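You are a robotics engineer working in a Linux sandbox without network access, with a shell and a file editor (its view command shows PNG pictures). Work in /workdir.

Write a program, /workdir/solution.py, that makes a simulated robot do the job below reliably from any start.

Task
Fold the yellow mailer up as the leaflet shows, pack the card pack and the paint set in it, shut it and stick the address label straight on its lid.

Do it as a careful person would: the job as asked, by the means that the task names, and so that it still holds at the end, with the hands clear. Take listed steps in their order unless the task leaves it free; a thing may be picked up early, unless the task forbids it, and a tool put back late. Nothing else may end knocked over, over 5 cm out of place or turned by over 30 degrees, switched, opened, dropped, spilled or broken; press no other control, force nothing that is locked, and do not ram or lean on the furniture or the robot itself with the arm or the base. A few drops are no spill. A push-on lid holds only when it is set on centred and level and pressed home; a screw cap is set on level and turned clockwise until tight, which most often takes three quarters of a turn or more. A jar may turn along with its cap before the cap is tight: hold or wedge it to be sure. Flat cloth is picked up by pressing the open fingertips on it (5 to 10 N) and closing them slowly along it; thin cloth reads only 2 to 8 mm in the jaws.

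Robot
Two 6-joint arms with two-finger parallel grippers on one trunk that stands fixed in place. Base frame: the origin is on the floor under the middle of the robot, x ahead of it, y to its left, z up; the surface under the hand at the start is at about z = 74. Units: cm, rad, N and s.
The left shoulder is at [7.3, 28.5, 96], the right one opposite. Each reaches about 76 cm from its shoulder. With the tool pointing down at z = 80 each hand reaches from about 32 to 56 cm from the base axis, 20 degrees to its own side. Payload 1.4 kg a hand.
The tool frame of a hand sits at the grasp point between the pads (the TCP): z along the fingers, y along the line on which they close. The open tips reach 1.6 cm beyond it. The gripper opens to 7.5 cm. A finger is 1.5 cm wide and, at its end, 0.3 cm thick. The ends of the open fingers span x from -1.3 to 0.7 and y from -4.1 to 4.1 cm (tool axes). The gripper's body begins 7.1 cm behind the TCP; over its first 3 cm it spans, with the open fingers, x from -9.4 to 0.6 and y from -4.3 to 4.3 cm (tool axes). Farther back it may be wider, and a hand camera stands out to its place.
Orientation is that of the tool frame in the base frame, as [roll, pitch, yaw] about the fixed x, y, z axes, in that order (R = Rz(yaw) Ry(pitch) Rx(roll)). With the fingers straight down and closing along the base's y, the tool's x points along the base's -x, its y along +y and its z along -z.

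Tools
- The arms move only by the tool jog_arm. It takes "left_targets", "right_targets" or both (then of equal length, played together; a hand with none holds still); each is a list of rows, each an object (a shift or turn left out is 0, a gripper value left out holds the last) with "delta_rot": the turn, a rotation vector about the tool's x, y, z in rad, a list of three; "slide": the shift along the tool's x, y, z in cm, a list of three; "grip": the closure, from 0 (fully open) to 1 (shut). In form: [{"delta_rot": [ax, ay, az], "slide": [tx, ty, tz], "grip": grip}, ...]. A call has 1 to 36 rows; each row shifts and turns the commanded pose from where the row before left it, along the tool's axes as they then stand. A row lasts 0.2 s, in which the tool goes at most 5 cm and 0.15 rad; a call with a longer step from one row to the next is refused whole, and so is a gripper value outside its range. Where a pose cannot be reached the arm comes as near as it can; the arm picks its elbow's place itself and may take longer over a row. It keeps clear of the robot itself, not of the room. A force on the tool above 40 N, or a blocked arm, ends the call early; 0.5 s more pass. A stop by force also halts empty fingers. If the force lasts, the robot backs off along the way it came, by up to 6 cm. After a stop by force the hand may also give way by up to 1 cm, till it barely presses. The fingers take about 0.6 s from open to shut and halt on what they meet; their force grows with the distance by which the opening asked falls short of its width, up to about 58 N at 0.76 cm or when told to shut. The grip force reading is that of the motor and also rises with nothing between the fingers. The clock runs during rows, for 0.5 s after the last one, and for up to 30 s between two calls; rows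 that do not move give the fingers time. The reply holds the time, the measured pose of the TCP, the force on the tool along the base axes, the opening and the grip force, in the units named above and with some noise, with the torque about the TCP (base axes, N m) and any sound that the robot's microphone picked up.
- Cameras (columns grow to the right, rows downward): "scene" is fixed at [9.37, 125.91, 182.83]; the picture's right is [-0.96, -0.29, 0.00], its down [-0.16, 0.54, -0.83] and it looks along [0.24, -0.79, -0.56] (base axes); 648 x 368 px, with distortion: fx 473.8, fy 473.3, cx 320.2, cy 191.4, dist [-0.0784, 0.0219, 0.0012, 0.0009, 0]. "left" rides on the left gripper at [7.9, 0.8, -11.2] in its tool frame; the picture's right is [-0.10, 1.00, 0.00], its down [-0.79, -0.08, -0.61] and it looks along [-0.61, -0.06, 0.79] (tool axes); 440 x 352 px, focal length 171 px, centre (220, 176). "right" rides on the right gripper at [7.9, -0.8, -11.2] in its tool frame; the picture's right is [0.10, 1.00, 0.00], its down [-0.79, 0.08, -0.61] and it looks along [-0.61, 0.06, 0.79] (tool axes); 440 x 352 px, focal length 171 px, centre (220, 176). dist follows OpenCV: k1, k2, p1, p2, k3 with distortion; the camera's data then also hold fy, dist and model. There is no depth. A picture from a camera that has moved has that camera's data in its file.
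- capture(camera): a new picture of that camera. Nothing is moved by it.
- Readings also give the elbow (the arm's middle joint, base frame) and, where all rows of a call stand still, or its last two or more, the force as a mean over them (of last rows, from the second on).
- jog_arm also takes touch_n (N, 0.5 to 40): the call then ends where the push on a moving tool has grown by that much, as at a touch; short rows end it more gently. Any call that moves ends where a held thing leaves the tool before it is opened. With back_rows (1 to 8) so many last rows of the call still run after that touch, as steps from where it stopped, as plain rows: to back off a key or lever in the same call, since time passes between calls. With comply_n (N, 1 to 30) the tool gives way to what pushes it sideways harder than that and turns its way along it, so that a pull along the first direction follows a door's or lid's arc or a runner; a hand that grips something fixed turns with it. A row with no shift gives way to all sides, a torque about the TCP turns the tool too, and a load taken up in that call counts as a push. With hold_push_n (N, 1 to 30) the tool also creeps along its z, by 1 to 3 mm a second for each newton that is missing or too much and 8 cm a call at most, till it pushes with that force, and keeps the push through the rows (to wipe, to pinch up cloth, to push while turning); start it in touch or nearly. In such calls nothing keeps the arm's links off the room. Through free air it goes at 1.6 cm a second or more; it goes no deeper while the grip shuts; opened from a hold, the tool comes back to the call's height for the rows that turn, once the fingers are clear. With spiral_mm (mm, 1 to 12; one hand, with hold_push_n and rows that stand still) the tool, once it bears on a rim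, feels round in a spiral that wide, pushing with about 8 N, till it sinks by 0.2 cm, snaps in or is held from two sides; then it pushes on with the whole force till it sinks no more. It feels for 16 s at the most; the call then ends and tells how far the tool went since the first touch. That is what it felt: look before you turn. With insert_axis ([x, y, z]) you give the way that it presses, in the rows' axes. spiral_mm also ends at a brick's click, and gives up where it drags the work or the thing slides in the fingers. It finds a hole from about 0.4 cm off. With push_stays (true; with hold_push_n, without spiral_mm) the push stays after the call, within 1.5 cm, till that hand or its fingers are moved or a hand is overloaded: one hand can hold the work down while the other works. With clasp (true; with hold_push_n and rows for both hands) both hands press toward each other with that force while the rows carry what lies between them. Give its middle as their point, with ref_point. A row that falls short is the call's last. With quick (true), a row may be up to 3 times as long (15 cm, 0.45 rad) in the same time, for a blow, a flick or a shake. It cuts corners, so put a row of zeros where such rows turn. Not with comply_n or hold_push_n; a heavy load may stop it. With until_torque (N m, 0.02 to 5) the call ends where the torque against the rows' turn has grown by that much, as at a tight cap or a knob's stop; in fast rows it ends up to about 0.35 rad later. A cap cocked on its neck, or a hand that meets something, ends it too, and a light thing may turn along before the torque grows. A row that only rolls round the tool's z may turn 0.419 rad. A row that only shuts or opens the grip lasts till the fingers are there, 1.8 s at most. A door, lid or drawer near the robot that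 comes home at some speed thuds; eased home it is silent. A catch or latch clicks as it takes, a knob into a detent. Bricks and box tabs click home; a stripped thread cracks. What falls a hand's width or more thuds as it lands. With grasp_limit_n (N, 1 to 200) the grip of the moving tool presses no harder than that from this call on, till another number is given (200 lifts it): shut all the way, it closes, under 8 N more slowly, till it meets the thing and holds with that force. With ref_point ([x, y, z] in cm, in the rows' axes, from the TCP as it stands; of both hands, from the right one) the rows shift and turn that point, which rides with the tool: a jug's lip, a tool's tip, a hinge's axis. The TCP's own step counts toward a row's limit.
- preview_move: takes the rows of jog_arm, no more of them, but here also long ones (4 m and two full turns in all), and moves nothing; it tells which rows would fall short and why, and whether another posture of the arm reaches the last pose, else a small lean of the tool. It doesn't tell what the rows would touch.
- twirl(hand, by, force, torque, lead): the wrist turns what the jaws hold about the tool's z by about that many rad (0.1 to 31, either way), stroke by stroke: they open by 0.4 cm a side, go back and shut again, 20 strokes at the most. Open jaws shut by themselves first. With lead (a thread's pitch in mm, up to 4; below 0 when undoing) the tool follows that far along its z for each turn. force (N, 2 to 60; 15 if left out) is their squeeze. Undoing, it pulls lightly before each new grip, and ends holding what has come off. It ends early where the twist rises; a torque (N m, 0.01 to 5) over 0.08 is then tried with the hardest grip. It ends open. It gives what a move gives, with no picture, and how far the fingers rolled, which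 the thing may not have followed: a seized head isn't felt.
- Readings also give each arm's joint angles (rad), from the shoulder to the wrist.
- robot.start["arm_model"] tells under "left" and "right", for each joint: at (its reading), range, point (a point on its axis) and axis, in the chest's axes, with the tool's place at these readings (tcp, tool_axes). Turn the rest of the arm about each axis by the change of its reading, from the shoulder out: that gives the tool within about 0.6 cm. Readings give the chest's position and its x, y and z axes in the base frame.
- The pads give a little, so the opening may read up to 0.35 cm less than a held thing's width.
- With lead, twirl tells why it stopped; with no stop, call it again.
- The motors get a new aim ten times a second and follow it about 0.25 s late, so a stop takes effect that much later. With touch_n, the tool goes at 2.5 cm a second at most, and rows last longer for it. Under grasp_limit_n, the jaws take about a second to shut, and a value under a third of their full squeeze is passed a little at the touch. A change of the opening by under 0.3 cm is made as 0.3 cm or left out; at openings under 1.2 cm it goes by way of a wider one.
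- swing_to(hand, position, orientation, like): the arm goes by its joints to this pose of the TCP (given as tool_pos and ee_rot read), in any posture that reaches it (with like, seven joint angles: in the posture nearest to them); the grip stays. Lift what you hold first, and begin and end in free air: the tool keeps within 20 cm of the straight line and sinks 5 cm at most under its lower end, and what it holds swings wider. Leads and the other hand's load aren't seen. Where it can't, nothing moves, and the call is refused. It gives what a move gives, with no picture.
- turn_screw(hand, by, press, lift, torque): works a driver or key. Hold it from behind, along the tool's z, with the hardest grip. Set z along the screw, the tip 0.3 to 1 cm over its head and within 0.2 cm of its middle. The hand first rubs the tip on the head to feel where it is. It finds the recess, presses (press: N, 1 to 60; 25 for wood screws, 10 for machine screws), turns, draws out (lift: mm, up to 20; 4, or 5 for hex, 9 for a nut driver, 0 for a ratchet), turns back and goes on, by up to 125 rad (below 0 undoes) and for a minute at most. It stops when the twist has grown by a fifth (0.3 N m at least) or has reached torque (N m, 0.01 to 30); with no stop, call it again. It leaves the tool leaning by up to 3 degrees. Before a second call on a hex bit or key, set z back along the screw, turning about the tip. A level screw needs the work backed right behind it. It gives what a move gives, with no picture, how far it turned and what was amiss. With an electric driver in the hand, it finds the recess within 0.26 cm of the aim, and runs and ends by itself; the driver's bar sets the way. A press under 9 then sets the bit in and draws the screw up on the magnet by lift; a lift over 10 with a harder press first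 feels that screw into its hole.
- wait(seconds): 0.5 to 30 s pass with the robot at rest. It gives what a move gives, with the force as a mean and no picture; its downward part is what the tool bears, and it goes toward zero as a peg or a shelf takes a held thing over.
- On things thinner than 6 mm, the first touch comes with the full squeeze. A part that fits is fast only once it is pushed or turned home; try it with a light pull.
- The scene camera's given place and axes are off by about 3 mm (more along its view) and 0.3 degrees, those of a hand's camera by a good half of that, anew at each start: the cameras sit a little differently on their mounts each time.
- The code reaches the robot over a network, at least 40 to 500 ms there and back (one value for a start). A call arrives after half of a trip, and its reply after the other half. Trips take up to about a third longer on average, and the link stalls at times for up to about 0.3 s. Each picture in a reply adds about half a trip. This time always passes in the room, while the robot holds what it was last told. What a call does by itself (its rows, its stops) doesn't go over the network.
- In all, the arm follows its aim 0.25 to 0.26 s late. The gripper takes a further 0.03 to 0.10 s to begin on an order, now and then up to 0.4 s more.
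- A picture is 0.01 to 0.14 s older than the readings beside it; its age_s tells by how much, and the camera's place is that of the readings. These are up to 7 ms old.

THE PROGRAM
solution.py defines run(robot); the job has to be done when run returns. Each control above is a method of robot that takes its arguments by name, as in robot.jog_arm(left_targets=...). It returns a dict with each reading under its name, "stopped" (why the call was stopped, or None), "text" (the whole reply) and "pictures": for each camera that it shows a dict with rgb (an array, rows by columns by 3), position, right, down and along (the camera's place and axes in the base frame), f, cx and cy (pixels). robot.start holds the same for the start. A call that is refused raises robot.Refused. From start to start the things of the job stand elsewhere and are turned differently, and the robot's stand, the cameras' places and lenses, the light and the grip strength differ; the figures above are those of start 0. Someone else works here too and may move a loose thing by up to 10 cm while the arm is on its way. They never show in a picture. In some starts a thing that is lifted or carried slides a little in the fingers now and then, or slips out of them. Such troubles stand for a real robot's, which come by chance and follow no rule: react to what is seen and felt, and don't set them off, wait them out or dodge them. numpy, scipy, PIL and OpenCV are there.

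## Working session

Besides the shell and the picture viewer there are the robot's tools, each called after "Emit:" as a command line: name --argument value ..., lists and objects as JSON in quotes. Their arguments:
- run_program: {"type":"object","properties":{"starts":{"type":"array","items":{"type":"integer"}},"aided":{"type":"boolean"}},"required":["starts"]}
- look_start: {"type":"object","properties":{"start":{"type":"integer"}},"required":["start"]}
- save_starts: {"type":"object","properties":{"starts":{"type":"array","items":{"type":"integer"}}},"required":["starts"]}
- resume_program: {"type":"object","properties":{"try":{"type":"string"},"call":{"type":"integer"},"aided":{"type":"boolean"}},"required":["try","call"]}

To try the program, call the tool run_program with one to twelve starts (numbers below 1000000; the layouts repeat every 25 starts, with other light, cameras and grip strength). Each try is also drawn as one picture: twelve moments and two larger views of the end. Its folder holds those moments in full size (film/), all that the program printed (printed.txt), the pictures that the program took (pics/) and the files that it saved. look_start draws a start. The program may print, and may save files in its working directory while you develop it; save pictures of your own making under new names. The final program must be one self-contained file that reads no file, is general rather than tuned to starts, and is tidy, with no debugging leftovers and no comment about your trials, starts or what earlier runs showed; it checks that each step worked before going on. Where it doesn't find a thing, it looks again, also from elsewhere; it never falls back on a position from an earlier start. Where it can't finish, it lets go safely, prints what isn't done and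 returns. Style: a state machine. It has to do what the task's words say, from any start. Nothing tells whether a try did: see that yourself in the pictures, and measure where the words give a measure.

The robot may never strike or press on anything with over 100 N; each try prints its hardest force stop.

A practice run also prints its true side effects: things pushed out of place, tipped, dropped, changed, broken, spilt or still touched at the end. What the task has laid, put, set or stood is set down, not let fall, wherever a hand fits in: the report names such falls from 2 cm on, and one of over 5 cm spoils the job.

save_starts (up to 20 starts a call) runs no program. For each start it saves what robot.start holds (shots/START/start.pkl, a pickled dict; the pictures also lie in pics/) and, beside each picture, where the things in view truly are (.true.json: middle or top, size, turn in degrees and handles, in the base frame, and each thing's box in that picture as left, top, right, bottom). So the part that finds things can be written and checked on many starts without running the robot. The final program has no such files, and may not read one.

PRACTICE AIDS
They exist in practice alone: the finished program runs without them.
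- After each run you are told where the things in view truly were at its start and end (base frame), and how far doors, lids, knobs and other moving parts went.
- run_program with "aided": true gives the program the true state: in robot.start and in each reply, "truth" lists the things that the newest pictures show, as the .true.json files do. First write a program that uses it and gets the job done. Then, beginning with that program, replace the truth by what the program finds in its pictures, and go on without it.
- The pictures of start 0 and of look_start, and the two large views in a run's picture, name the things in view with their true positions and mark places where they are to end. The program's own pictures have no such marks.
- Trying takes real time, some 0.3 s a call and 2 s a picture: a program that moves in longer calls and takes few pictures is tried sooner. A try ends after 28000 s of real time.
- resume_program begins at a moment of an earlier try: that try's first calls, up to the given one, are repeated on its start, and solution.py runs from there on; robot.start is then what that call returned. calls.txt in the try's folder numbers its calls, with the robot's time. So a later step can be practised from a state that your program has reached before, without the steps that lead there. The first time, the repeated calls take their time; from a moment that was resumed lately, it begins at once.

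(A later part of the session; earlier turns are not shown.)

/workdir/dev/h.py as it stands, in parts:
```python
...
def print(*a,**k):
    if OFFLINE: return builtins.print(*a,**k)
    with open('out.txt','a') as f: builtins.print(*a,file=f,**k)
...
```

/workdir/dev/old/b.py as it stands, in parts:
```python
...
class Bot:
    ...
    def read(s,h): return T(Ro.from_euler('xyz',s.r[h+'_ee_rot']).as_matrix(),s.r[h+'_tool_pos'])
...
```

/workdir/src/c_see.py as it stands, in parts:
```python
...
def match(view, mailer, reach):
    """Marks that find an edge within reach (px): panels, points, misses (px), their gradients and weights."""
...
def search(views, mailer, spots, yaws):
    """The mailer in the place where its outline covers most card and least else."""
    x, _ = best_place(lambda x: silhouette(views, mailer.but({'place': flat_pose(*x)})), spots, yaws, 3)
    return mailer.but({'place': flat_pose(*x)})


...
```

```bash
cd /workdir; python3 dev/sheet.py 081 | tail -n 3; python3 - <<'EOF'
import numpy as np
d={144:((42.5,-0.1,-98),(42.8,-0.3),(41.2,-9.6),(44.3,8.9)),145:((45.6,-5.6,-92),(44.8,-6.0),(44.4,-15.4),(45.1,3.3)),146:((43.8,7.4,-96),(43.4,7.2),(42.3,-2.1),(44.5,16.5)),
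147:((45.7,1.2,-86),(45.2,0.9),(45.8,-8.4),(44.5,10.3)),148:((42.3,-9.1,-91),(42.5,-9.0),(42.4,-18.3),(42.6,0.4)),149:((43.1,4.5,-92),(43.1,4.3),(42.7,-5.0),(43.5,13.7)),
150:((40.0,-7.9,-95),(40.3,-8.1),(39.3,-17.4),(41.2,1.2)),151:((41.6,1.9,-91),(41.3,1.1),(41.1,-8.3),(41.4,10.4)),152:((45.0,-7.0,-88),(44.6,-7.2),(44.9,-16.5),(44.2,2.2)),
153:((42.0,5.8,-93),(41.6,5.4),(41.2,-4.0),(41.9,14.7)),154:((41.0,-1.1,-101),(40.9,-1.2),(38.8,-10.3),(42.9,8.0)),155:((44.4,-11.1,-75),(44.6,-11.6),(46.8,-20.6),(42.4,-2.5))}
for s,(l,c,r,f) in d.items():
    yaw=np.degrees(np.arctan2(r[1]-f[1],r[0]-f[0])); print(s,'off %.2f cm  %.1f deg'%(np.hypot(l[0]-c[0],l[1]-c[1]),l[2]-yaw))
EOF
```

```text
144 off 0.36 cm  1.5 deg
145 off 0.89 cm  0.1 deg
146 off 0.45 cm  0.7 deg
147 off 0.58 cm  0.0 deg
148 off 0.22 cm  -0.4 deg
149 off 0.20 cm  0.4 deg
150 off 0.36 cm  0.8 deg
151 off 0.85 cm  -0.1 deg
152 off 0.45 cm  -0.1 deg
153 off 0.57 cm  -0.9 deg
154 off 0.14 cm  1.6 deg
155 off 0.54 cm  1.3 deg
```

View /workdir/v/a.png

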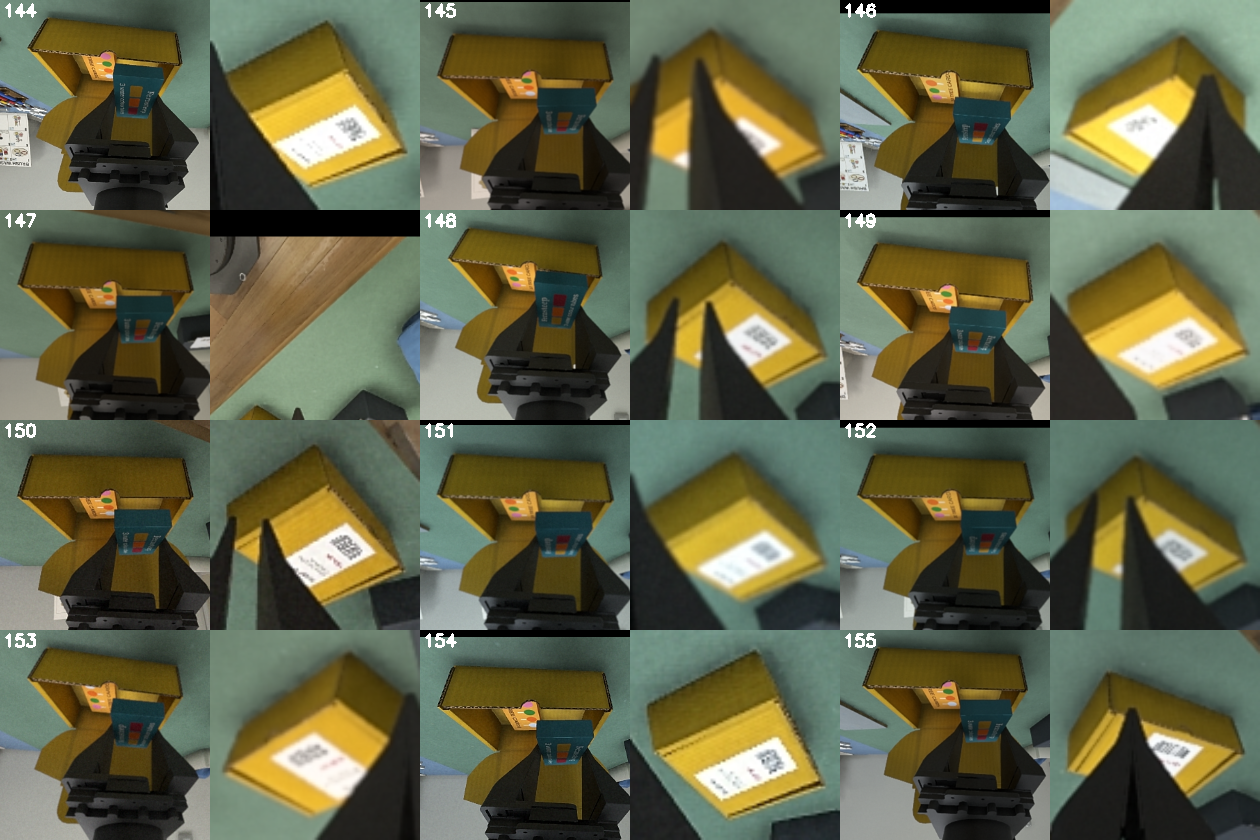

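View /workdir/runs/081_start147/film.png

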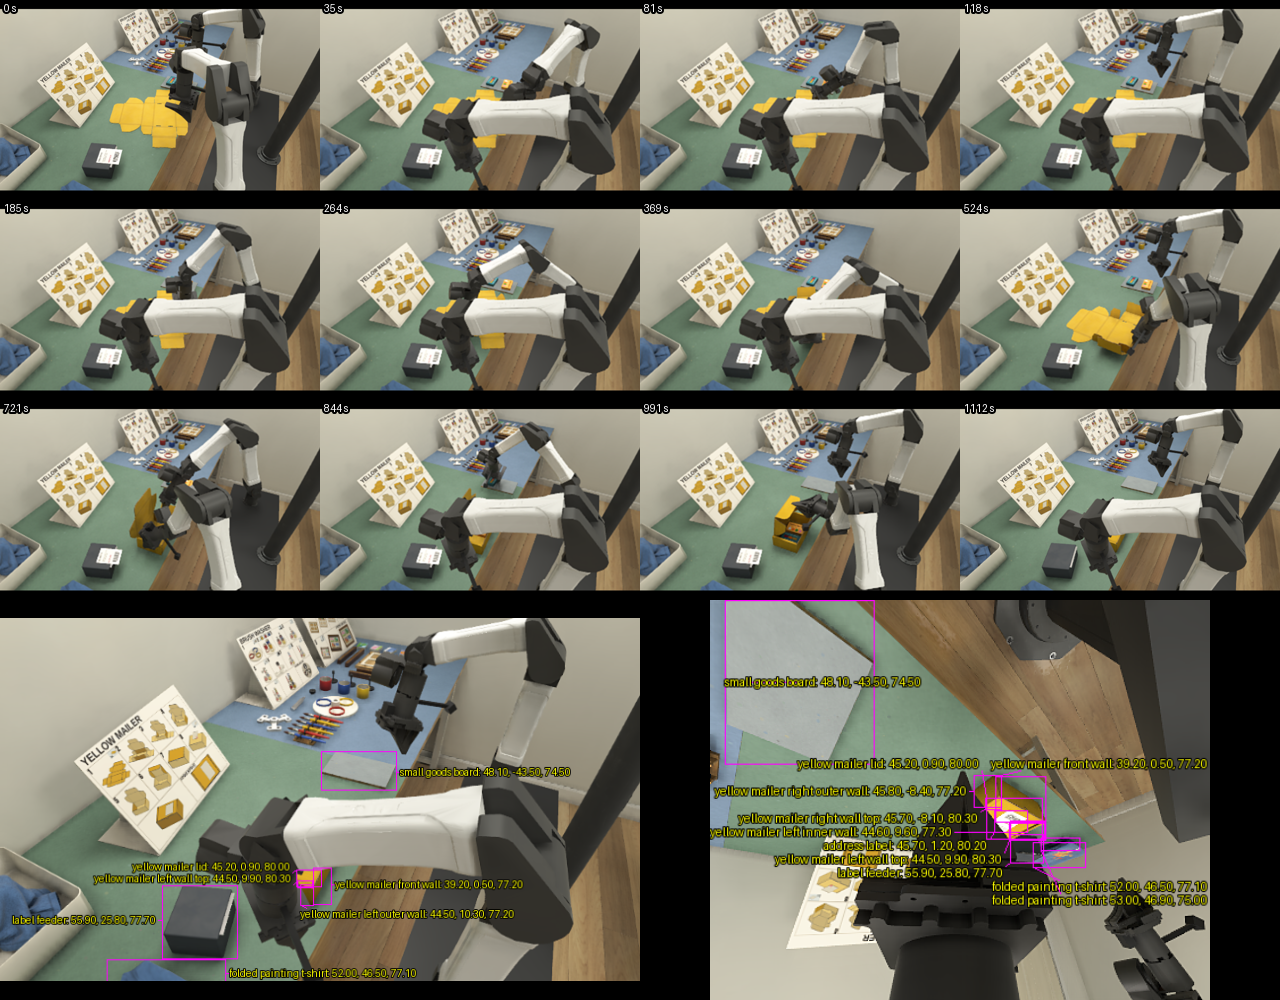

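```bash
cd /workdir; for s in 146 147 150 153 145; do echo == $s; cat runs/081_start$s/printed.txt | cut -c1-200; grep -v -E "capture|jog_arm$" runs/081_start$s/calls.txt | head -8 | cut -c1-220; done; head -n 5 runs/081_start147/calls.txt; grep -n "def plan_flip" -A 52 src/d_fold.py
```

```text
== 146
Could not make room to crease: a flap does not come off the table.
The mailer is folded, packed, shut and labelled.
73 168.1 s wait
74 169.3 s wait
75 170.5 s wait
76 171.7 s wait
86 185.6 s wait
87 186.8 s wait
88 188.0 s wait
98 202.0 s wait
== 147
Could not crease the front wall: a flap does not come off the table.
The mailer is folded, packed, shut and labelled.
66 144.7 s wait
75 155.7 s wait
76 156.8 s wait
84 168.1 s wait
85 169.2 s wait
93 179.3 s wait
94 180.4 s wait
109 206.8 s wait
== 150
Could not make room to crease: a flap does not come off the table.
The mailer is folded, packed, shut and labelled.
71 149.2 s wait
72 150.3 s wait
81 163.5 s wait
82 164.6 s wait
83 165.7 s wait
94 180.3 s wait
95 181.4 s wait
106 195.8 s wait
== 153
The mailer is folded, packed, shut and labelled.
67 136.9 s wait
68 138.0 s wait
81 155.8 s wait
98 184.2 s wait
99 185.2 s wait
100 186.3 s wait
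111 199.5 s wait
112 200.6 s wait
== 145
Could not pack the paint set: the paint set is not between the fingers.
The mailer is folded, packed, shut and labelled.
68 140.8 s wait
69 141.8 s wait
83 163.4 s wait
97 179.8 s wait
111 203.0 s wait
126 221.6 s wait
142 246.5 s wait
153 262.0 s wait
1 2.9 s jog_arm
2 5.9 s jog_arm
3 6.0 s capture
4 6.1 s capture
5 6.3 s capture
132:    def plan_flip(self, name):
133-        ways = []
134-        for lean in (48, 42, 36, 30):
135-            raised = self.mailer.but({name: lean})
136-            for stance in product(ALONG[kind(name)], (0, 12, -12, 25, -25), (1, -1)):
137-                at = partial(self.astride, name, stance, INSET, opening=OPEN)
138-                keys = [(shifted(at(0), 5 * Z), OPEN, self.mailer), (at(0), OPEN, self.mailer), (at(lean), OPEN, raised)]
139-                toward_ear = kind(name) == 'inner' and stance[0] * name[1] < 0
140-                askew = (abs(stance[1]) - 12) * LENGTH[name] / 180 if stance[1] else 0.4
141-                cost = askew + (48 - lean) / 12 + 1.5 * toward_ear
142-                ways += [Way(hand, keys, (stance, lean), cost) for hand in self.hands.values()]
143-        return self.choose(ways, ['table', name], 'flip a flap')
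144-
145-    def flip(self, name, way, dip):
146-        """Pin the card with one finger, catch the flap's edge with the other and tip the hand over.
147-
148-        The hand begins `dip` degrees the other way, so that the outer finger bears on the table."""
149-        hand, (stance, lean) = way.hand, way.settings
150-        rest = self.mailer.angles[name]
151-        inset = INSET if rest > 8 else min(INSET, (OPEN - WIDTH[name]) / 2 + 0.1)
152-        at = partial(self.pinning, name, stance, inset)
153-        reach = WIDTH[name] * cosd(rest) + inset
154-        asked = reach - 2.4
155-        self.move(hand, Target(shifted(at(-3, OPEN).pose, 0.7 * Z), OPEN))
156-        self.settle(hand)
157-        self.move(hand, at(-3, OPEN, force=0), at(-dip, OPEN), speed=0.7)
158-        self.play({hand: [at(-dip, reach)._replace(opening=asked)]}, grasp_limit_n=13)
159-        self.clench(hand)
160-        caught = hand.opening
161-        self.play({hand: [at(a, max(caught - a / 35, asked))._replace(opening=asked) for a in span(-1, lean, 3.5)]})
162-        hand.target = hand.target._replace(opening=hand.opening)
163-        self.move(hand, at(lean - 12, OPEN, force=4), Target(shifted(at(5, OPEN).pose, 5 * Z)), spin=0.14)
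164-        self.mailer = self.mailer.but({name: max(rest + 8, FLIPPED)})
165-
166-    def clench(self, hand):
167-        """Wait until closing jaws stand still."""
168-        for _ in range(4):
169-            before = hand.opening
170-            self.wait(0.5)
171-            if abs(hand.opening - before) < 0.06:
172-                return
173-
174-    # -- pinching a flap that stands off the table
175-
176-    def around(self, name, stance, depth, angle):
177-        """Half-open jaws, set for a flap at `angle`, round its edge as it stands.
178-
179-        Gives the pose clear of the edge, the pose with the outer finger on it, and how deep it is in the jaws."""
180-        flap = self.mailer.flap(name, angle)
181-        edge = apply(self.mailer.flap(name), (0, WIDTH[name], -CARD / 2))
182-        depth = min(depth, (edge[2] - TABLE - 0.35 - 0.6 * abs(sind(stance[1]))) / max(flap[2, 1], 0.1))
183-        M = shifted(flap @ grasp(name, stance, depth), edge - apply(flap, (0, WIDTH[name], -GAPE / 2)))
184-        gap = GAPE / 2 - min((angle - self.mailer.angles[name]) / 30, 1.1)
```

```bash
cd /workdir; for s in 146 147 150; do echo == $s; sed -n 60,135p runs/081_start$s/calls.txt | awk '{printf "%s:%s ", $1, substr($4,1,1)}'; echo; ls runs/081_start$s/pics | grep png | awk -F_ '$1>55 && $1<150' | tr '\n' ' '; echo; done; sed -n 95,131p src/d_fold.py
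```

```text
== 146
60:c 61:j 62:c 63:c 64:j 65:c 66:c 67:j 68:j 69:j 70:j 71:j 72:j 73:w 74:w 75:w 76:w 77:j 78:j 79:c 80:c 81:j 82:j 83:j 84:j 85:j 86:w 87:w 88:w 89:j 90:j 91:c 92:c 93:j 94:j 95:j 96:j 97:j 98:w 99:j 100:j 101:c 102:c 103:j 104:j 105:j 106:j 107:j 108:j 109:w 110:j 111:j 112:c 113:c 114:j 115:c 116:c 117:j 118:c 119:c 120:j 121:j 122:j 123:j 124:j 125:j 126:w 127:j 128:j 129:c 130:c 131:j 132:c 133:c 134:j 135:j 
056_left.png 061_right.png 065_right.png 067_right.png 070_right.png 072_right.png 074_right.png 077_right.png 079_left.png 080_right.png 083_left.png 084_right.png 099_left.png 100_right.png 112_left.png 113_right.png 123_left.png 124_right.png 136_left.png 137_right.png 139_left.png 140_right.png 143_left.png 144_right.png 
== 147
60:j 61:c 62:c 63:j 64:j 65:j 66:w 67:j 68:j 69:c 70:c 71:j 72:j 73:j 74:j 75:w 76:w 77:j 78:j 79:c 80:c 81:j 82:j 83:j 84:w 85:w 86:j 87:j 88:c 89:c 90:j 91:j 92:j 93:w 94:w 95:j 96:j 97:c 98:c 99:j 100:c 101:c 102:j 103:c 104:c 105:j 106:j 107:j 108:j 109:w 110:j 111:j 112:j 113:j 114:c 115:c 116:j 117:c 118:c 119:j 120:j 121:j 122:j 123:j 124:j 125:w 126:w 127:w 128:j 129:j 130:c 131:c 132:j 133:c 134:c 135:j 
057_right.png 060_right.png 063_right.png 065_right.png 069_right.png 072_right.png 075_left.png 076_right.png 079_left.png 080_right.png 088_left.png 089_right.png 099_left.png 100_right.png 109_left.png 110_right.png 120_left.png 121_right.png 123_left.png 124_right.png 127_left.png 128_right.png 139_left.png 140_right.png 143_left.png 144_right.png 
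== 150
60:c 61:c 62:j 63:c 64:c 65:j 66:j 67:j 68:j 69:j 70:j 71:w 72:w 73:j 74:j 75:c 76:c 77:j 78:j 79:j 80:j 81:w 82:w 83:w 84:j 85:j 86:c 87:c 88:j 89:j 90:j 91:j 92:j 93:j 94:w 95:w 96:j 97:j 98:c 99:c 100:j 101:j 102:j 103:j 104:j 105:j 106:w 107:w 108:j 109:j 110:c 111:c 112:j 113:c 114:c 115:j 116:c 117:c 118:j 119:j 120:j 121:j 122:j 123:j 124:w 125:w 126:j 127:j 128:c 129:c 130:j 131:c 132:c 133:j 134:j 135:j 
058_right.png 061_right.png 063_right.png 066_right.png 068_right.png 071_right.png 073_right.png 076_left.png 077_right.png 080_left.png 081_right.png 094_left.png 095_right.png 106_left.png 107_right.png 120_left.png 121_right.png 133_left.png 134_right.png 137_left.png 138_right.png 140_left.png 141_right.png 
                    continue
                keys = [key for k in some for key in mine[k].keys]
                gaps = self.clearance(hand, poses[some].reshape(-1, 4, 4), np.array([key[1] for key in keys]),
                                      np.array([key[2].frames for key in keys]), touching, balls)
                for k, room in zip(some, np.minimum(rooms[some], gaps.reshape(len(some), -1).min(1))):
                    if room > least and score(room, costs[k]) > best_score:
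                        best, best_score = mine[k], score(room, costs[k])
        if best is None:
            raise NoRoom('no room to ' + what)
        return best._replace(cost=2.8 - best_score)

    def arrive(self, way):
        """Bring a hand to the first pose of a way and look at the mailer from there."""
        other = self.other(way.hand)
        self.expect(not self.astray, 'something has been moved')
        if not other.busy:
            self.park(other)
        self.travel(way.hand, *way.keys[0][:2])
        before = self.mailer.place
        self.look()
        shift, angle = distance(before, self.mailer.place)
        self.expect(shift < 2 and angle < 0.12, 'the mailer has moved')
        self.expect(not self.astray, 'something has been moved')
        self.bent.update(name for name in NAMES if np.ptp([key[2].angles[name] for key in way.keys]) > 3)

    # -- raising a flap from the table

    def astride(self, name, stance, inset, lean, opening):
        """Jaws astride a crease, one fingertip on the card `inset` inside it, leaning inward about that tip."""
        along, slant, facing = stance
        frame = self.mailer.flap(name, 0)
        R = frame[:3, :3] @ turn(X, lean) @ turn(Y, slant) @ aim(-Z, facing * X)
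        return tip_at(R, apply(frame, (along, -inset, CARD / 2 + 0.4 * abs(sind(slant)))), facing * opening / 2)

    def pinning(self, name, stance, inset, lean, opening, force=18):
        return pressing(self.astride(name, stance, inset, lean, opening), opening, -force * Z, stance[2] * opening / 2)
```

```bash
cd /workdir; cat > dev/pq.py <<'EOF'
import sys,glob,cv2,numpy as np
ims=[]
for a in sys.argv[1:]:
    run,ns=a.split(':')
    for n in ns.split(','):
        p=glob.glob('/workdir/runs/%s/pics/%03d_*.png'%(run,int(n)))[0]; im=cv2.resize(cv2.imread(p),(330,264)); cv2.putText(im,run[-3:]+' '+p.split('/')[-1][:-4],(3,18),0,0.6,(0,0,255),2); ims.append(im)
while len(ims)%5: ims.append(ims[0]*0)
cv2.imwrite('/workdir/v/a.png',np.vstack([np.hstack(ims[i:i+5]) for i in range(0,len(ims),5)]))
EOF
python3 dev/pq.py 081_start146:84,100,113,124,137 081_start147:80,89,100,110,121 081_start150:80,94,106,120,133
```

```text
(no output)
```

View /workdir/v/a.png

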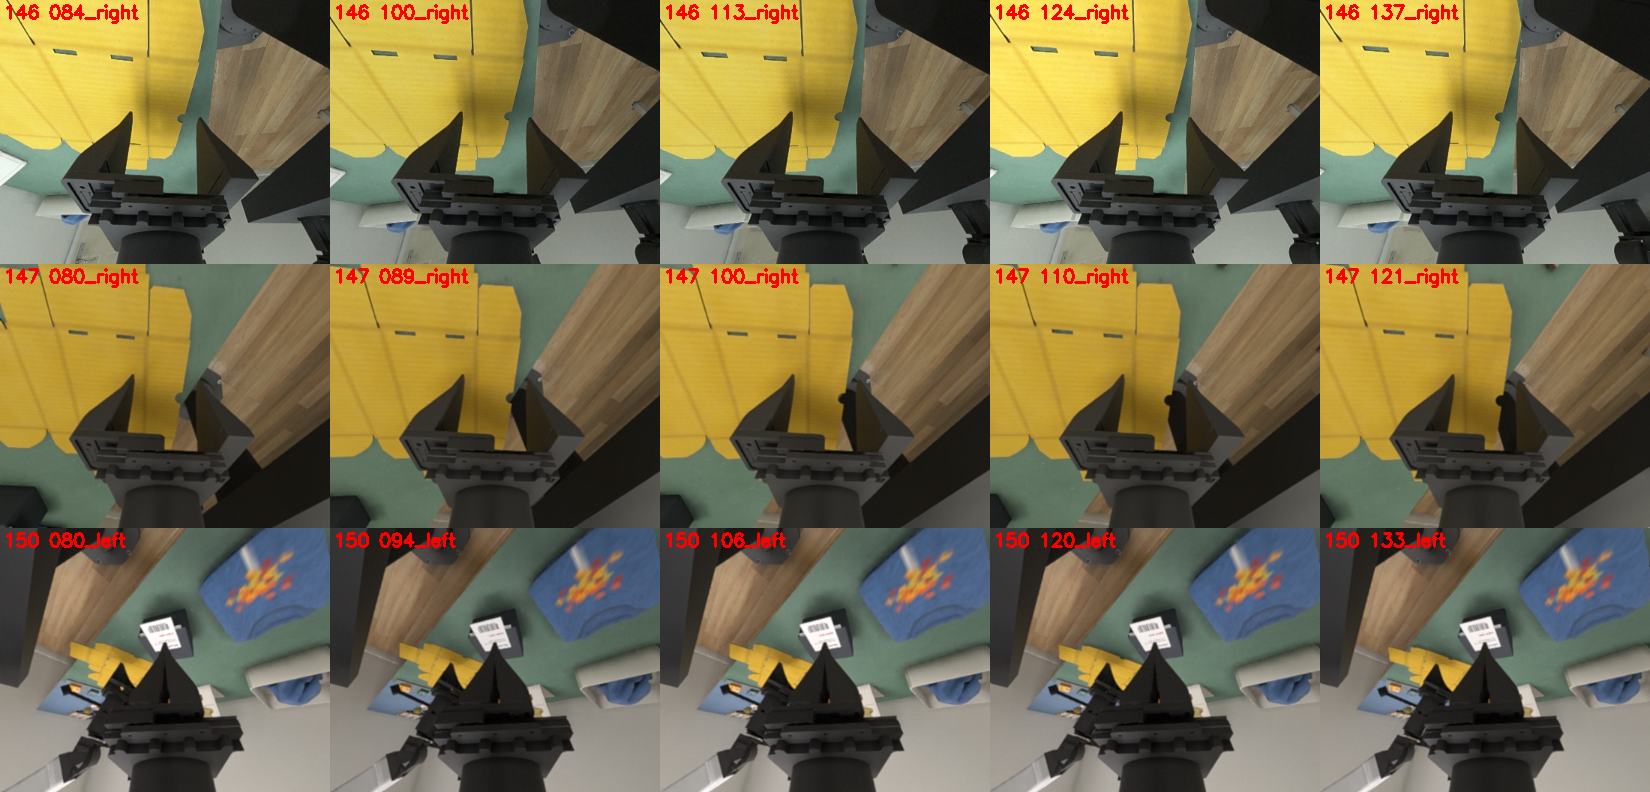

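```bash
cd /workdir; python3 dev/pq.py 081_start150:81,95,107,121,141 081_start146:144 081_start147:128,140; ls runs/081_start150/pics | grep png | awk -F_ '$1>140 && $1<175' | tr '\n' ' '; grep -n "table_edge" src/*.py | cut -c1-190; sed -n 62,96p src/d_fold.py
```

```text
141_right.png 154_left.png 155_right.png 157_left.png 158_right.png 171_left.png 172_right.png 174_left.png src/c_watch.py:26:        self.views, self.table_edge = [], 0
src/c_watch.py:245:        self.table_edge, far = free_table(views)
src/d_fold.py:285:        return sum(sides) + 3 * np.maximum(self.table_edge + 5.5 + 4 * min(margin, 0) - places[..., 0, 3], 0) ** 2
src/g_job.py:325:        if self.table_edge:

def grasp(name, stance, depth):
    """Tool pose in a flap's frame with so much of the flap between the fingers."""
    along, slant, facing = stance
    R = turn(X, -90) @ turn(Y, slant) @ aim(-Z, facing * X)
    return tip_at(R, (along, max(WIDTH[name] - depth, ROOT) + 0.6 * abs(sind(slant)), 0))


class Folder(Looker):
    """The ways of getting hold of a flap and bending it."""

    rests = None    # where the creases would spring back to while a flap is held
    setbacks = 0    # how often the present state has failed; it makes a choice less strict and less fixed

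    def choose(self, ways, touching, what, partner=None):
        """The way with the most room for its cost; room beyond 2 cm counts for little.

        The other arm is taken to be parked, unless it is busy or its way is given as `partner`."""
        def score(room, cost):
            return np.minimum(np.minimum(room, 1.6 + 0.2 * room), 2.8) - cost - 2 * (room < 0)

        best, best_score, least = None, -np.inf, -0.25 * self.setbacks
        for hand in dict.fromkeys(way.hand for way in ways):
            mine = [way for way in ways if way.hand is hand]
            other = self.other(hand)
            balls = other.balls(None if other.busy else other.parking) if partner is None else partner
            poses = np.array([[key[0] for key in way.keys] for way in mine])
            costs = np.array([way.cost for way in mine]) + self.random.uniform(0, 0.3 * self.setbacks, len(mine))
            rooms = hand.room(poses).min(1)
            order = np.argsort(-score(rooms, costs), kind='stable')
            for i in range(0, len(order), 12):
                some = [k for k in order[i:i + 12] if rooms[k] > least and score(rooms[k], costs[k]) > best_score]
                if not some:
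                    continue
                keys = [key for k in some for key in mine[k].keys]
```

View /workdir/v/a.png

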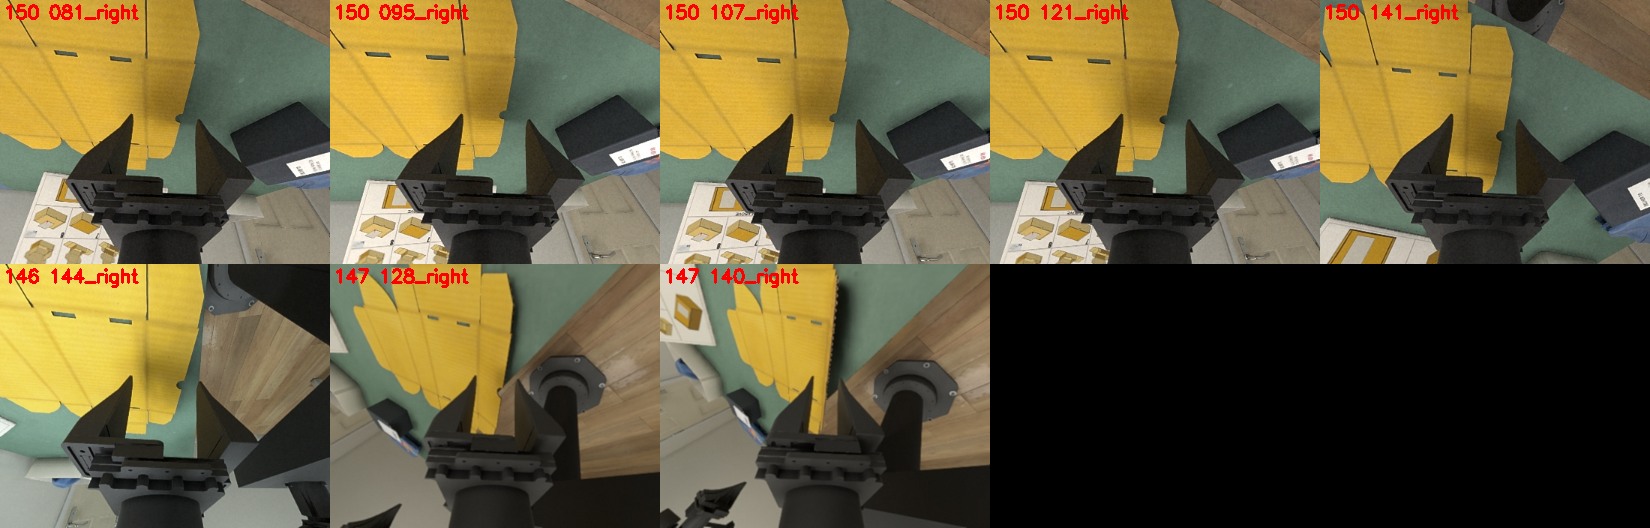

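```bash
cd /workdir; grep -n "flip a flap" -A 14 runs/080_start132/out.txt | head -n 36 | cut -c1-200; ls runs | grep -E "^0(7[0-9]|80)" | cut -c1-3 | uniq -c | tr '\n' ' '; cat dev/hj.py | cut -c1-260 | head -80
```

```text
46: > flip a flap right ((4.5, -12, 1), 36) cost 1.4 k2 j4:4.0 Lfe/finger0:4.6
47-#62 147s r [-4.4 -8.8 5.5] m[0.07 -0.13 0.09] 0.1° F [0 0 2] o7.49 
48- LOOK #64 147s cpu0.1 fit 0.63 off -0.12 -0.10 -0.1° |  | ERR  
49-#65 149s r [-4.6 -8.9 1.1] m[-0.09 -0.06 0.19] 0.3° F [1 -1 1] o7.49 
50-#66 150s r [-4.5 -8.9 0.9] m[-0.02 -0.07 -0.02] 0.4° F [-1 -1 1] o7.49 
51-#67 152s r [-4.6 -9 0.2] m[-0.14 -0.23 0.15] 0.9° F [-0 -0 20] o7.49 lag6.2/0.24 
52-#68 154s r [-4.7 -8.7 0.3] m[-0.18 -0.15 0.24] 1.1° F [1 -1 23] o6.71 lag6.4/0.24 
53-#70 158s r [-4.6 -8.2 2.7] m[-0.13 -0.79 0.6 ] 2.0° F [1 -1 19] o5.69 lag7.5/0.23 fr=44 
54-#71 160s r [-4.6 -8.7 5.5] m[-0.07 0.14 -0.21] 0.3° F [0 3 -1] o7.49 fr=15 
55- LOOK #73 160s cpu0.3 fit 0.54 off 0.02 -0.08 -0.3° | fr=15 | ERR  
56-#74 162s r [-4.6 -8.5 0.9] m[-0.09 0.12 -0.04] 0.1° F [-1 0 0] o7.49 
57-#75 162s r [-4.5 -8.8 0.8] m[-0 -0.12 -0.08] 0.3° F [-1 1 -0] o7.49 
58-#76 163s r [-4.5 -8.5 1 ] m[0.01 0.11 0.12] 0.4° F [1 1 -3] o7.49 
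59-#77 164s r [-4.5 -8.8 1 ] m[-0 -0.1 0.08] 0.2° F [-0 -1 2] o7.49 
60-#78 166s r [-4.5 -8.8 0.1] m[-0.04 -0.21 0.2 ] 0.8° F [-1 -0 20] o7.49 lag6.7/0.26 
--
79: > flip a flap right ((0, 12, 1), 48) cost 0.0 k2 ba/body:6.1 table/body:6.4
80-#101 208s r [11.8 8.8 5.7] m[0.02 -0.17 0.3 ] 0.2° F [-0 -2 1] o7.49 
81- LOOK #103 208s cpu0.2 fit 0.56 off 0.17 -0.03 -0.3° | fr=60 | ERR  
82-#104 210s r [11.8 8.8 0.9] m[0.07 -0.18 -0.03] 0.2° F [-1 -4 2] o7.49 
83-#105 211s r [11.6 8.8 0.8] m[-0.1 -0.19 -0.13] 0.3° F [-0 -3 0] o7.49 
84-#106 212s r [11.7 9 0.8] m[-0.02 0.01 -0.09] 0.2° F [-1 -1 1] o7.49 
85-#107 214s r [12 8.9 0.4] m[0.26 -0.14 0.4 ] 3.6° F [-6 -1 20] o7.44 lag7.1/0.14 
86-#108 216s r [12 8.9 0.4] m[0.75 -0.08 0.34] 3.5° F [-1 1 19] o6.21 lag6.5/0.13 |box 0.4 0.1 0.0 -1° t0 
87-#110 221s r [11 9.1 2.9] m[1.38 0.08 0.69] 2.5° F [4 -1 18] o4.99 lag9.3/0.25 Rbe=53 
88-#111 223s r [11.7 8.9 5.3] m[-0.05 -0.06 -0.45] 0.7° F [0 3 -1] o7.49 Rbe=23 
89- LOOK #113 223s cpu0.2 fit 0.57 off 0.21 0.07 -0.2° | fr=60 Rbe=23 | ERR  
90- > pinch a flap right ((1, 12, 1), 2.4, 56.7, (Rbe=140)) cost 0.9 k0 reach:4.8 j4:5.1
91-#114 226s r [15.6 6.9 6.4] m[0.19 -0.01 0.11] 0.5° F [-2 -1 0] o4.81 
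92- LOOK #116 226s cpu0.2 fit 0.41 off 0.12 0.01 -0.3° | fr=60 Rbe=23 | ERR  
93-#117 228s r [12.8 7.9 2 ] m[0.22 -0.08 0.19] 0.3° F [-0 -1 1] o4.50 
--
104: > flip a flap right ((0, -12, -1), 48) cost 0.0 k2 ba/body:6.1 table/body:6.4
105-#129 250s r [-12 8.6 5.3] m[-0.23 -0.35 -0.06] 0.9° F [1 -3 1] o7.49 
106- LOOK #131 250s cpu0.2 fit 0.62 off 0.03 0.01 0.1° | fr=60 Rbe=73 | ERR  
107-#132 252s r [-11.8 9.2 1 ] m[-0.07 0.16 0.12] 0.2° F [0 -1 1] o7.49 
      8 070       4 071      12 072       1 073       1 074      12 075      12 076      12 077      12 078      12 079      12 080 
import time
TRUE_NAME={'card pack':'card pack','paint set':'paint set','label':'address label'}
def true_thing(T,n): t=T[TRUE_NAME[n]]; return flat_pose(*t['centre'][:2],t['yaw'],t['centre'][2]-SIZES[n][2]/2)
def pl(M): return '%.1f %.1f %.0f'%(M[0,3],M[1,3],yaw_of(M))
def dpl(A,B): D=inv(A)@B; return '%.2f %.2f %.1f°'%(D[0,3],D[1,3],yaw_of(D))
CAP=1900; ORACLE=False; RESUME={}; STOP_AT=None
_look=Looker.interpret; _track=track; _fit=Looker.fit_arms; _notice=Looker.notice; _survey=Looker.survey
def _tr(views,mailer,former,spreads):
    cams=[v.camera for v in views]; r=_track(views,mailer,former,spreads); TRACKS.append((cams,mailer.place,dict(mailer.angles),spreads,(agreement(views,r[0]),r[1],dict(former.angles)))); return r
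TRACKS=[]
def _lk(self,*beliefs):
    sp=self.robot; TRACKS.clear(); n0=sp.n-len(self.views)-(len(self.views)-2); t0=time.process_time()
    try: _look(self,*beliefs)
    except Trouble:
        if not ORACLE: raise
    finally:
        if TRACKS:
            fresh=[n for n,k in sp.stamp.items() if k>n0]; sp.fresh={n:sp.truth[n] for n in fresh}
            T=sp.mailer(); T=T.but({'place':self.G@T.place}); m=self.mailer; cams,P0,A0,spreads,r=TRACKS[0]; known=[TN[n[14:]] for n in fresh if n[14:] in TN]
            pickle.dump(dict(pics=[v.picture for v in self.views],cams=cams,dark=[v.dark>0 for v in self.views],clear=[v.clear>0 for v in self.views],prior=(P0,A0),spreads=spreads,true=(T.place,T.angles),known=known,tilt=sp.truth['yellow mailer']['tilt'],got=(
            bad=' '.join('%s %.0f>%.0f(%.0f)'%(short(n),A0[n],m.angles[n],T.angles[n]) for n in known if abs(m.angles[n]-T.angles[n])>6 and n not in self.locked)+''.join(' ?%s%.0f'%(short(n),d) for n,d in zip(NAMES,self.doubts) if d>=9)
            print(' LOOK #%d %.0fs cpu%.1f fit %s off %s | %s | ERR %s'%(sp.n,sp.time,time.process_time()-t0,' '.join('%.2f'%t[-1][0] for t in TRACKS),dpl(T.place,m.place),show_angles({n:T.angles[n] for n in NAMES if n in known and n not in self.locked}),bad),
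    if ORACLE: self.mailer=self.seen=Mailer(T.place,{**A0,**{n:T.angles[n] for n in known}}); self.doubts*=0
def _ft(self,shots,passes):
    sp=self.robot; t0=time.process_time()
    pickle.dump(dict(shots=[(s.hand.side,s.q,s.hand.mount,s.picture) for s in shots],errors={s:h.errors for s,h in self.hands.items()},place=self.mailer.place,true=sp.mailer().place,truth=sp.truth),open('cal_%04d.pkl'%sp.n,'wb'))
    r=_fit(self,shots,passes); T=sp.mailer().place; self.G=self.mailer.place@inv(T)
    print(' FIT #%d %.0fs cpu%.0f share %.2f true %s gauge %s'%(sp.n,sp.time,time.process_time()-t0,r,pl(T),dpl(T,self.mailer.place))); return r
def _nt(self,name,expected=None):
    M,ok=_notice(self,name,expected); sp=self.robot
    if TRUE_NAME[name] in sp.truth:
        T=self.G@true_thing(sp.truth,name)
        pickle.dump(dict(pics=[v.picture for v in self.views[-3:]],cams=[v.camera for v in self.views[-3:]],name=name,true=T,mailer=(self.mailer.place,self.mailer.angles),expected=expected),open('thing_%04d_%s.pkl'%(sp.n,name[0]),'wb'))
        print(' NOTICE #%d'%sp.n,name,ok,'true',pl(T),'z%.1f'%T[2,3],'off',None if M is None else dpl(T,M)+' dz%.1f'%(M[2,3]-T[2,3]),'in box frame',dpl(self.G@sp.mailer().place,T))
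    return M,ok
def _sv(self): _survey(self); print(' SURVEY edge',self.table_edge,'far',inv(self.obstacles['leaflet'][0])[0,3]-11)
if not OFFLINE: Looker.interpret=_lk; Looker.fit_arms=_ft; Looker.notice=_nt; Looker.survey=_sv; track=_tr
class Stop(Exception): pass
def _wrap(name,st):
    (action,*args),nxt,back=st
    def act(job,*a):
        if name==STOP_AT or not OFFLINE and job.robot.time>CAP: raise Stop
        if name not in getattr(job,'passed',()) or name.startswith('make'): checkpoint(job,name)
        action(job,*a); flush_efforts(); job.passed=getattr(job,'passed',set())|{name}
    return (act,*args),nxt,back
STATES={n:_wrap(n,s) for n,s in STATES.items()}
_effort=Rehearsal.effort; EFFORTS=[]
def _ef(self,phase):
    IMAGINING.append(1); P=self.mailer.place
    try: e=_effort(self,phase)
    finally: IMAGINING.pop()
    EFFORTS.append('%.0f %.0f %.0f: %s'%(P[0,3],P[1,3],yaw_of(P),'%.1f'%e if e<999 else 'x%d'%(len(phase)-e//1000))); return e
Rehearsal.effort=_ef
_pm=Job.place_mailer; _slide=Folder.slide_path
def flush_efforts():
    if EFFORTS and not QUIET: print(' EFFORTS',' | '.join(EFFORTS))
    EFFORTS.clear()
def _sp(self,goal):
    flush_efforts(); r=_slide(self,goal)
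    if not QUIET: print(' SLIDE',pl(self.mailer.place),'>',pl(goal),len(r))
    return r
Folder.slide_path=_sp
def prepare(job): pass
def run(robot):
    if START in RESUME and robot.start.get('time',1)>0: job,state=restore(robot,*RESUME[START])
    else: job,state=Job(Spy(robot)),next(iter(STATES)); job.G=np.eye(4)
    prepare(job)
    try: undone=work(job,state)
    except Stop: undone='stopped'
    except Exception:
        import traceback; undone='CRASH'; print(traceback.format_exc())
    print('END',undone,'t=%.0f'%job.robot.time); builtins.print('END',undone)

_choose=Folder.choose
QUIET=False; IMAGINING=[]
_imagine=Folder.imagine
def _im(self,*a):
    IMAGINING.append(1)
    try: return _imagine(self,*a)
```

```bash
cd /workdir; cat > /tmp/flips.py <<'EOF'
import re,glob,collections,numpy as np
rows=[]
for f in sorted(glob.glob('/workdir/runs/0[78]*_start*/out.txt')):
    b=int(f.split('/')[-2][:3])
    if b<75: continue
    L=open(f).read().split('\n'); 
    for i,l in enumerate(L):
        m=re.match(r' > flip a flap (\w+) \(\(([-\d.]+), ([-\d]+), ([-\d]+)\), (\d+)\)',l)
        if not m: continue
        j=i+1; seq=[]
        while j<len(L) and not L[j].startswith((' > ','==','Could',' EFFORTS')): seq.append(L[j]); j+=1
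        if not seq or not seq[0].startswith('#'): continue
        p=re.search(r'\[\s*([-\d.]+)\s+([-\d.]+)',seq[0]); x,y=float(p[1]),float(p[2])
        kind='front' if y<-6 and abs(x)<9 else 'ear' if y>6 else 'inner'
        # attempts: lines with lag; groups of three
        lag=[s for s in seq if ' lag' in s]; n=len(lag)//3
        for k in range(n):
            g=lag[3*k:3*k+3]; o=[float(re.search(r' o([\d.]+)',s)[1]) for s in g]
            a=re.search(r'(fr|[RL]be|[RL]i)=(\d+)',g[2].split('lag')[1])
            idx=seq.index(g[2]); after=seq[idx+1] if idx+1<len(seq) else ''
            rows.append((f.split('/')[-2],kind,m[1],float(m[2]),int(m[3]),int(m[4]),int(m[5]),k,n,o,g[2].split('lag')[1][:40],re.sub(r'.* o[\d.]+','',after)[:30], j<len(L) and L[j].startswith('Could')))
for kind in ('front','ear','inner'):
    r=[x for x in rows if x[1]==kind and x[7]==0]
    print(kind,len(r),collections.Counter(x[8] for x in r),'troubles',sum(x[-1] for x in r))
for x in rows:
    if x[1]=='front' and x[8]>=3: print(x[0][:3],x[0][9:],*x[2:])
EOF
python3 /tmp/flips.py | cut -c1-170 | head -90
```

```text
front 57 Counter({1: 33, 2: 16, 3: 5, 4: 3}) troubles 3
ear 93 Counter({1: 85, 2: 8}) troubles 0
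inner 132 Counter({1: 109, 2: 10, 3: 9, 4: 4}) troubles 5
075 86 right -4.5 -12 -1 42 0 3 [7.45, 5.93, 7.39] 6.8/0.19   lag6.2/0.18  False
075 86 right -4.5 -12 -1 42 1 3 [5.43, 4.26, 7.45] 6.9/0.20   lag6.6/0.19  False
075 86 right -4.5 -12 -1 42 2 3 [6.48, 5.68, 7.41] 7.1/0.20   lag6.4/0.18 fr=10 |box 0.1 -0 False
077 102 right -4.5 -25 -1 48 0 4 [7.42, 5.92, 4.54] 8.0/0.24    True
077 102 right -4.5 -25 -1 48 1 4 [7.42, 6.02, 4.32] 8.4/0.28    True
077 102 right -4.5 -25 -1 48 2 4 [7.42, 6.43, 4.29] 7.4/0.20 fr=7    True
077 102 right -4.5 -25 -1 48 3 4 [7.42, 5.63, 4.42] 8.7/0.29 fr=0 |box -0.0 -0.6 0.0 1° t0   fr=6  True
077 96 right -4.5 -25 -1 48 0 3 [7.45, 6.35, 4.38] 8.9/0.22 fr=3    False
077 96 right -4.5 -25 -1 48 1 3 [7.45, 5.57, 4.47] 9.1/0.24 fr=1 |box -0.1 -0.6 -0.1 1° t0   fr=3 |box -0.0 -0.6 0.0 1° t0 False
077 96 right -4.5 -25 -1 48 2 3 [7.45, 6.58, 5.65] 9.1/0.22 fr=54   fr=23  False
079 122 right -4.5 12 -1 30 0 3 [7.42, 5.83, 5.35] 7.7/0.22 fr=36   fr=12  False
079 122 right -4.5 12 -1 30 1 3 [7.42, 5.7, 5.05] 8.0/0.23 fr=41 |box 0.0 -0.7 -0.1 2° t0   fr=14 |box 0.0 -0.7 0.0 2° t0 False
079 122 right -4.5 12 -1 30 2 3 [7.4, 6.0, 5.62] 7.0/0.20 fr=50   fr=21  False
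079 131 right -7.0 12 -1 42 0 4 [7.42, 5.8, 4.31] 7.7/0.25    True
079 131 right -7.0 12 -1 42 1 4 [7.45, 5.4, 4.28] 8.3/0.29 |box -0.2 -0.5 0.0 2° t0   |box -0.2 -0.4 0.0 1° t0  True
079 131 right -7.0 12 -1 42 2 4 [7.39, 6.27, 4.28] 7.0/0.21 fr=5    True
079 131 right -7.0 12 -1 42 3 4 [7.45, 4.73, 4.28] 8.4/0.30 fr=0 |box -0.3 -0.6 0.0 2° t0   fr=6  True
080 133 right -4.5 -12 -1 48 0 3 [7.45, 5.94, 4.28] 9.1/0.27   |box 0.3 0.2 0.0 -1° t0  False
080 133 right -4.5 -12 -1 48 1 3 [7.45, 5.57, 4.37] 9.3/0.28 |box 0.2 -0.4 0.0 -1° t0   |box 0.2 0.3 0.0 0° t0  False
080 133 right -4.5 -12 -1 48 2 3 [7.45, 6.58, 5.63] 9.3/0.25 fr=51   fr=21  False
080 135 left 4.5 12 1 42 0 4 [7.44, 6.29, 4.5] 8.3/0.20    True
080 135 left 4.5 12 1 42 1 4 [7.44, 6.39, 4.31] 8.6/0.22   |box -0.0 0.4 0.0 -1° t0  True
080 135 left 4.5 12 1 42 2 4 [7.47, 6.57, 4.34] 7.7/0.16 fr=4    True
080 135 left 4.5 12 1 42 3 4 [7.44, 5.61, 4.25] 8.8/0.22 fr=1   fr=5 |box 0.8 1.2 0.0 -1° t0  True
080 139 right -4.5 -12 -1 42 0 3 [7.41, 5.98, 4.37] 7.8/0.21   fr=4  False
080 139 right -4.5 -12 -1 42 1 3 [7.41, 5.5, 4.28] 8.1/0.25 |box -0.0 -0.6 0.0 -1° t1   fr=4 |box 0.1 0.6 0.0 1° t0  False
080 139 right -4.5 -12 -1 42 2 3 [7.44, 6.55, 5.67] 7.6/0.17 fr=48 |box -0.2 0.5 -0.1 -2° t0  fr=19 |box -0.1 0.6 0.0 -2° t False
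```

```bash
cd /workdir; cat >> /tmp/flips.py <<'EOF'
print('-----')
import itertools
for kind in ('front','inner','ear'):
    print(kind)
    groups=[]
    for x in rows:
        if x[1]!=kind: continue
        if x[7]==0: groups.append([])
        groups[-1].append(x)
    ok1=[g[0][9][1] for g in groups if len(g)==1]
    print(' first-time successes caught: n %d min %.2f q10 %.2f med %.2f max %.2f'%(len(ok1),min(ok1),np.quantile(ok1,.1),np.median(ok1),max(ok1)))
    for g in groups:
        if len(g)>1:
            print('  ',g[0][0][:3],g[0][0][9:],g[0][2][0],g[0][3:7],' | '.join('%.2f %.2f %s'%(x[9][1],x[9][2],(re.findall(r'(?:fr|[RL]be|[RL]i)=(\d+)',x[10])or['-'])[-1]) for x in g),'TROUBLE' if g[0][-1] else '')
EOF
python3 /tmp/flips.py | sed -n '/-----/,$p' | cut -c1-150
```

```text
-----
front
 first-time successes caught: n 33 min 5.82 q10 5.91 med 6.12 max 6.93
   075 72 r (4.5, 0, 1, 30) 6.77 5.64 35 | 7.17 5.51 50 
   075 75 r (-4.5, 0, -1, 48) 6.29 4.26 6 | 5.63 5.31 58 
   075 77 r (-4.5, 0, -1, 30) 6.28 5.78 34 | 5.56 5.42 43 
   075 78 r (-4.5, 0, -1, 36) 5.89 5.74 41 | 5.30 5.18 52 
   075 79 r (-7.0, 0, -1, 48) 7.11 4.37 14 | 6.16 5.57 66 
   075 82 r (-4.5, 0, -1, 36) 5.72 5.52 42 | 5.39 5.06 51 
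   075 86 r (-4.5, -12, -1, 42) 5.93 7.39 - | 4.26 7.45 - | 5.68 7.41 - 
   076 84 r (-4.5, 0, -1, 48) 6.64 4.40 10 | 5.83 5.61 63 
   076 87 r (4.5, 0, 1, 48) 6.72 4.44 10 | 5.76 5.59 63 
   076 92 l (4.5, 0, 1, 36) 6.24 5.76 41 | 6.04 5.42 50 
   077 102 r (-4.5, -25, -1, 48) 5.92 4.54 - | 6.02 4.32 - | 6.43 4.29 7 | 5.63 4.42 0 TROUBLE
   077 105 r (-4.5, -12, -1, 42) 5.98 5.69 46 | 6.01 5.44 60 
   077 107 l (4.5, 25, 1, 48) 6.99 4.53 13 | 6.87 5.25 72 
   077 96 r (-4.5, -25, -1, 48) 6.35 4.38 3 | 5.57 4.47 1 | 6.58 5.65 54 
   079 121 r (-4.5, -12, -1, 36) 6.00 5.35 39 | 5.65 5.53 51 
   079 122 r (-4.5, 12, -1, 30) 5.83 5.35 36 | 5.70 5.05 41 | 6.00 5.62 50 
   079 130 r (-4.5, -12, -1, 42) 5.93 5.72 46 | 5.53 5.45 59 
   079 131 r (-7.0, 12, -1, 42) 5.80 4.31 - | 5.40 4.28 - | 6.27 4.28 5 | 4.73 4.28 0 TROUBLE
   080 133 r (-4.5, -12, -1, 48) 5.94 4.28 - | 5.57 4.37 - | 6.58 5.63 51 
   080 135 l (4.5, 12, 1, 42) 6.29 4.50 - | 6.39 4.31 - | 6.57 4.34 4 | 5.61 4.25 1 TROUBLE
   080 135 l (4.5, 12, 1, 36) 6.29 5.74 44 | 6.11 5.46 54 
   080 136 r (-4.5, -12, -1, 42) 5.94 4.52 4 | 5.51 5.15 54 
   080 138 l (4.5, 0, 1, 48) 6.37 4.51 11 | 5.75 5.48 63 
   080 139 r (-4.5, -12, -1, 42) 5.98 4.37 - | 5.50 4.28 - | 6.55 5.67 48 
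inner
 first-time successes caught: n 109 min 4.98 q10 5.98 med 6.34 max 6.91
   075 72 r (-2.0, 12, 1, 48) 6.12 4.52 64 | 5.88 4.25 58 | 6.90 4.32 20 
   075 74 l (2.0, 12, 1, 48) 6.07 4.51 - | 4.91 4.33 - | 6.73 5.72 51 
   075 76 l (0.0, -25, -1, 48) 6.50 5.01 52 | 6.24 4.81 75 
   075 79 r (-2.0, 12, 1, 48) 6.19 4.39 - | 5.43 4.31 54 | 6.80 4.58 58 
   075 81 r (-2.0, -12, -1, 48) 5.70 4.40 - | 5.52 4.19 - 
   075 82 r (2.0, 0, 1, 48) 6.40 4.18 61 | 5.61 4.88 54 
   075 82 r (2.0, -12, -1, 48) 6.03 4.27 66 | 5.50 4.18 59 | 6.84 4.29 - | 5.39 4.27 51 TROUBLE
   075 83 l (-2.0, 0, -1, 48) 6.47 4.38 60 | 6.40 5.56 61 
   075 86 l (-2.0, -12, -1, 48) 6.14 4.29 - | 6.40 4.28 - | 6.76 5.72 50 
   076 84 r (-2.0, -12, -1, 36) 6.12 5.83 41 | 6.12 5.50 52 
   076 85 r (-2.0, 0, -1, 48) 5.85 4.45 88 | 6.39 4.28 76 | 6.39 4.56 79 | 5.03 4.11 74 TROUBLE
   076 87 l (-2.0, 0, -1, 48) 6.55 4.27 58 | 5.86 5.59 64 
   076 88 r (-2.0, 0, -1, 48) 6.20 4.40 68 | 6.36 4.26 66 | 6.84 5.72 62 
   076 94 l (2.0, -12, -1, 48) 6.54 4.30 56 | 5.39 4.34 46 | 6.75 4.30 - | 4.83 4.38 48 TROUBLE
   076 95 r (2.0, 0, 1, 48) 6.48 4.54 56 | 6.01 5.76 58 
   077 104 r (-2.0, 12, 1, 48) 4.49 7.43 - | 4.46 7.43 - | 4.35 7.43 - TROUBLE
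   077 98 l (4.5, 25, 1, 48) 6.10 4.30 2 | 5.74 4.31 - | 6.62 5.65 54 
   079 123 l (7.0, 12, 1, 42) 6.35 5.63 46 | 5.65 5.38 64 
   079 128 l (7.0, 12, 1, 48) 5.81 7.44 - | 4.42 7.44 - 
   079 131 r (-2.0, -12, -1, 48) 5.21 4.37 - | 5.32 4.23 - | 6.44 5.71 51 
   080 134 r (0.0, -12, -1, 42) 6.03 4.38 - | 7.50 7.50 - | 7.50 7.46 - | 4.42 7.50 - TROUBLE
   080 135 r (-2.0, -12, -1, 48) 6.23 4.34 - | 4.87 4.22 - | 6.08 5.74 52 
   080 140 l (-1.0, -12, -1, 42) 6.16 5.12 47 | 5.92 5.00 58 
ear
 first-time successes caught: n 85 min 5.15 q10 5.92 med 6.21 max 6.89
   075 82 r (1.0, 0, 1, 48) 6.18 3.96 14 | 5.15 4.91 69 
   075 82 r (-1.0, 0, -1, 48) 6.36 3.94 6 | 6.20 4.75 59 
   077 98 r (1.0, 12, 1, 48) 6.43 5.03 53 | 5.05 4.61 54 
   079 121 l (-1.0, -12, -1, 42) 6.20 5.08 47 | 6.20 4.85 67 
   079 122 r (1.0, 12, 1, 48) 6.33 5.00 52 | 6.22 4.65 75 
   079 125 r (1.0, 12, 1, 48) 5.37 4.83 52 | 5.91 4.81 71 
   080 139 r (1.0, 12, 1, 48) 5.78 4.77 52 | 6.45 4.81 71 
   080 142 l (-1.0, -12, -1, 42) 6.25 5.11 47 | 5.62 4.81 67 
```

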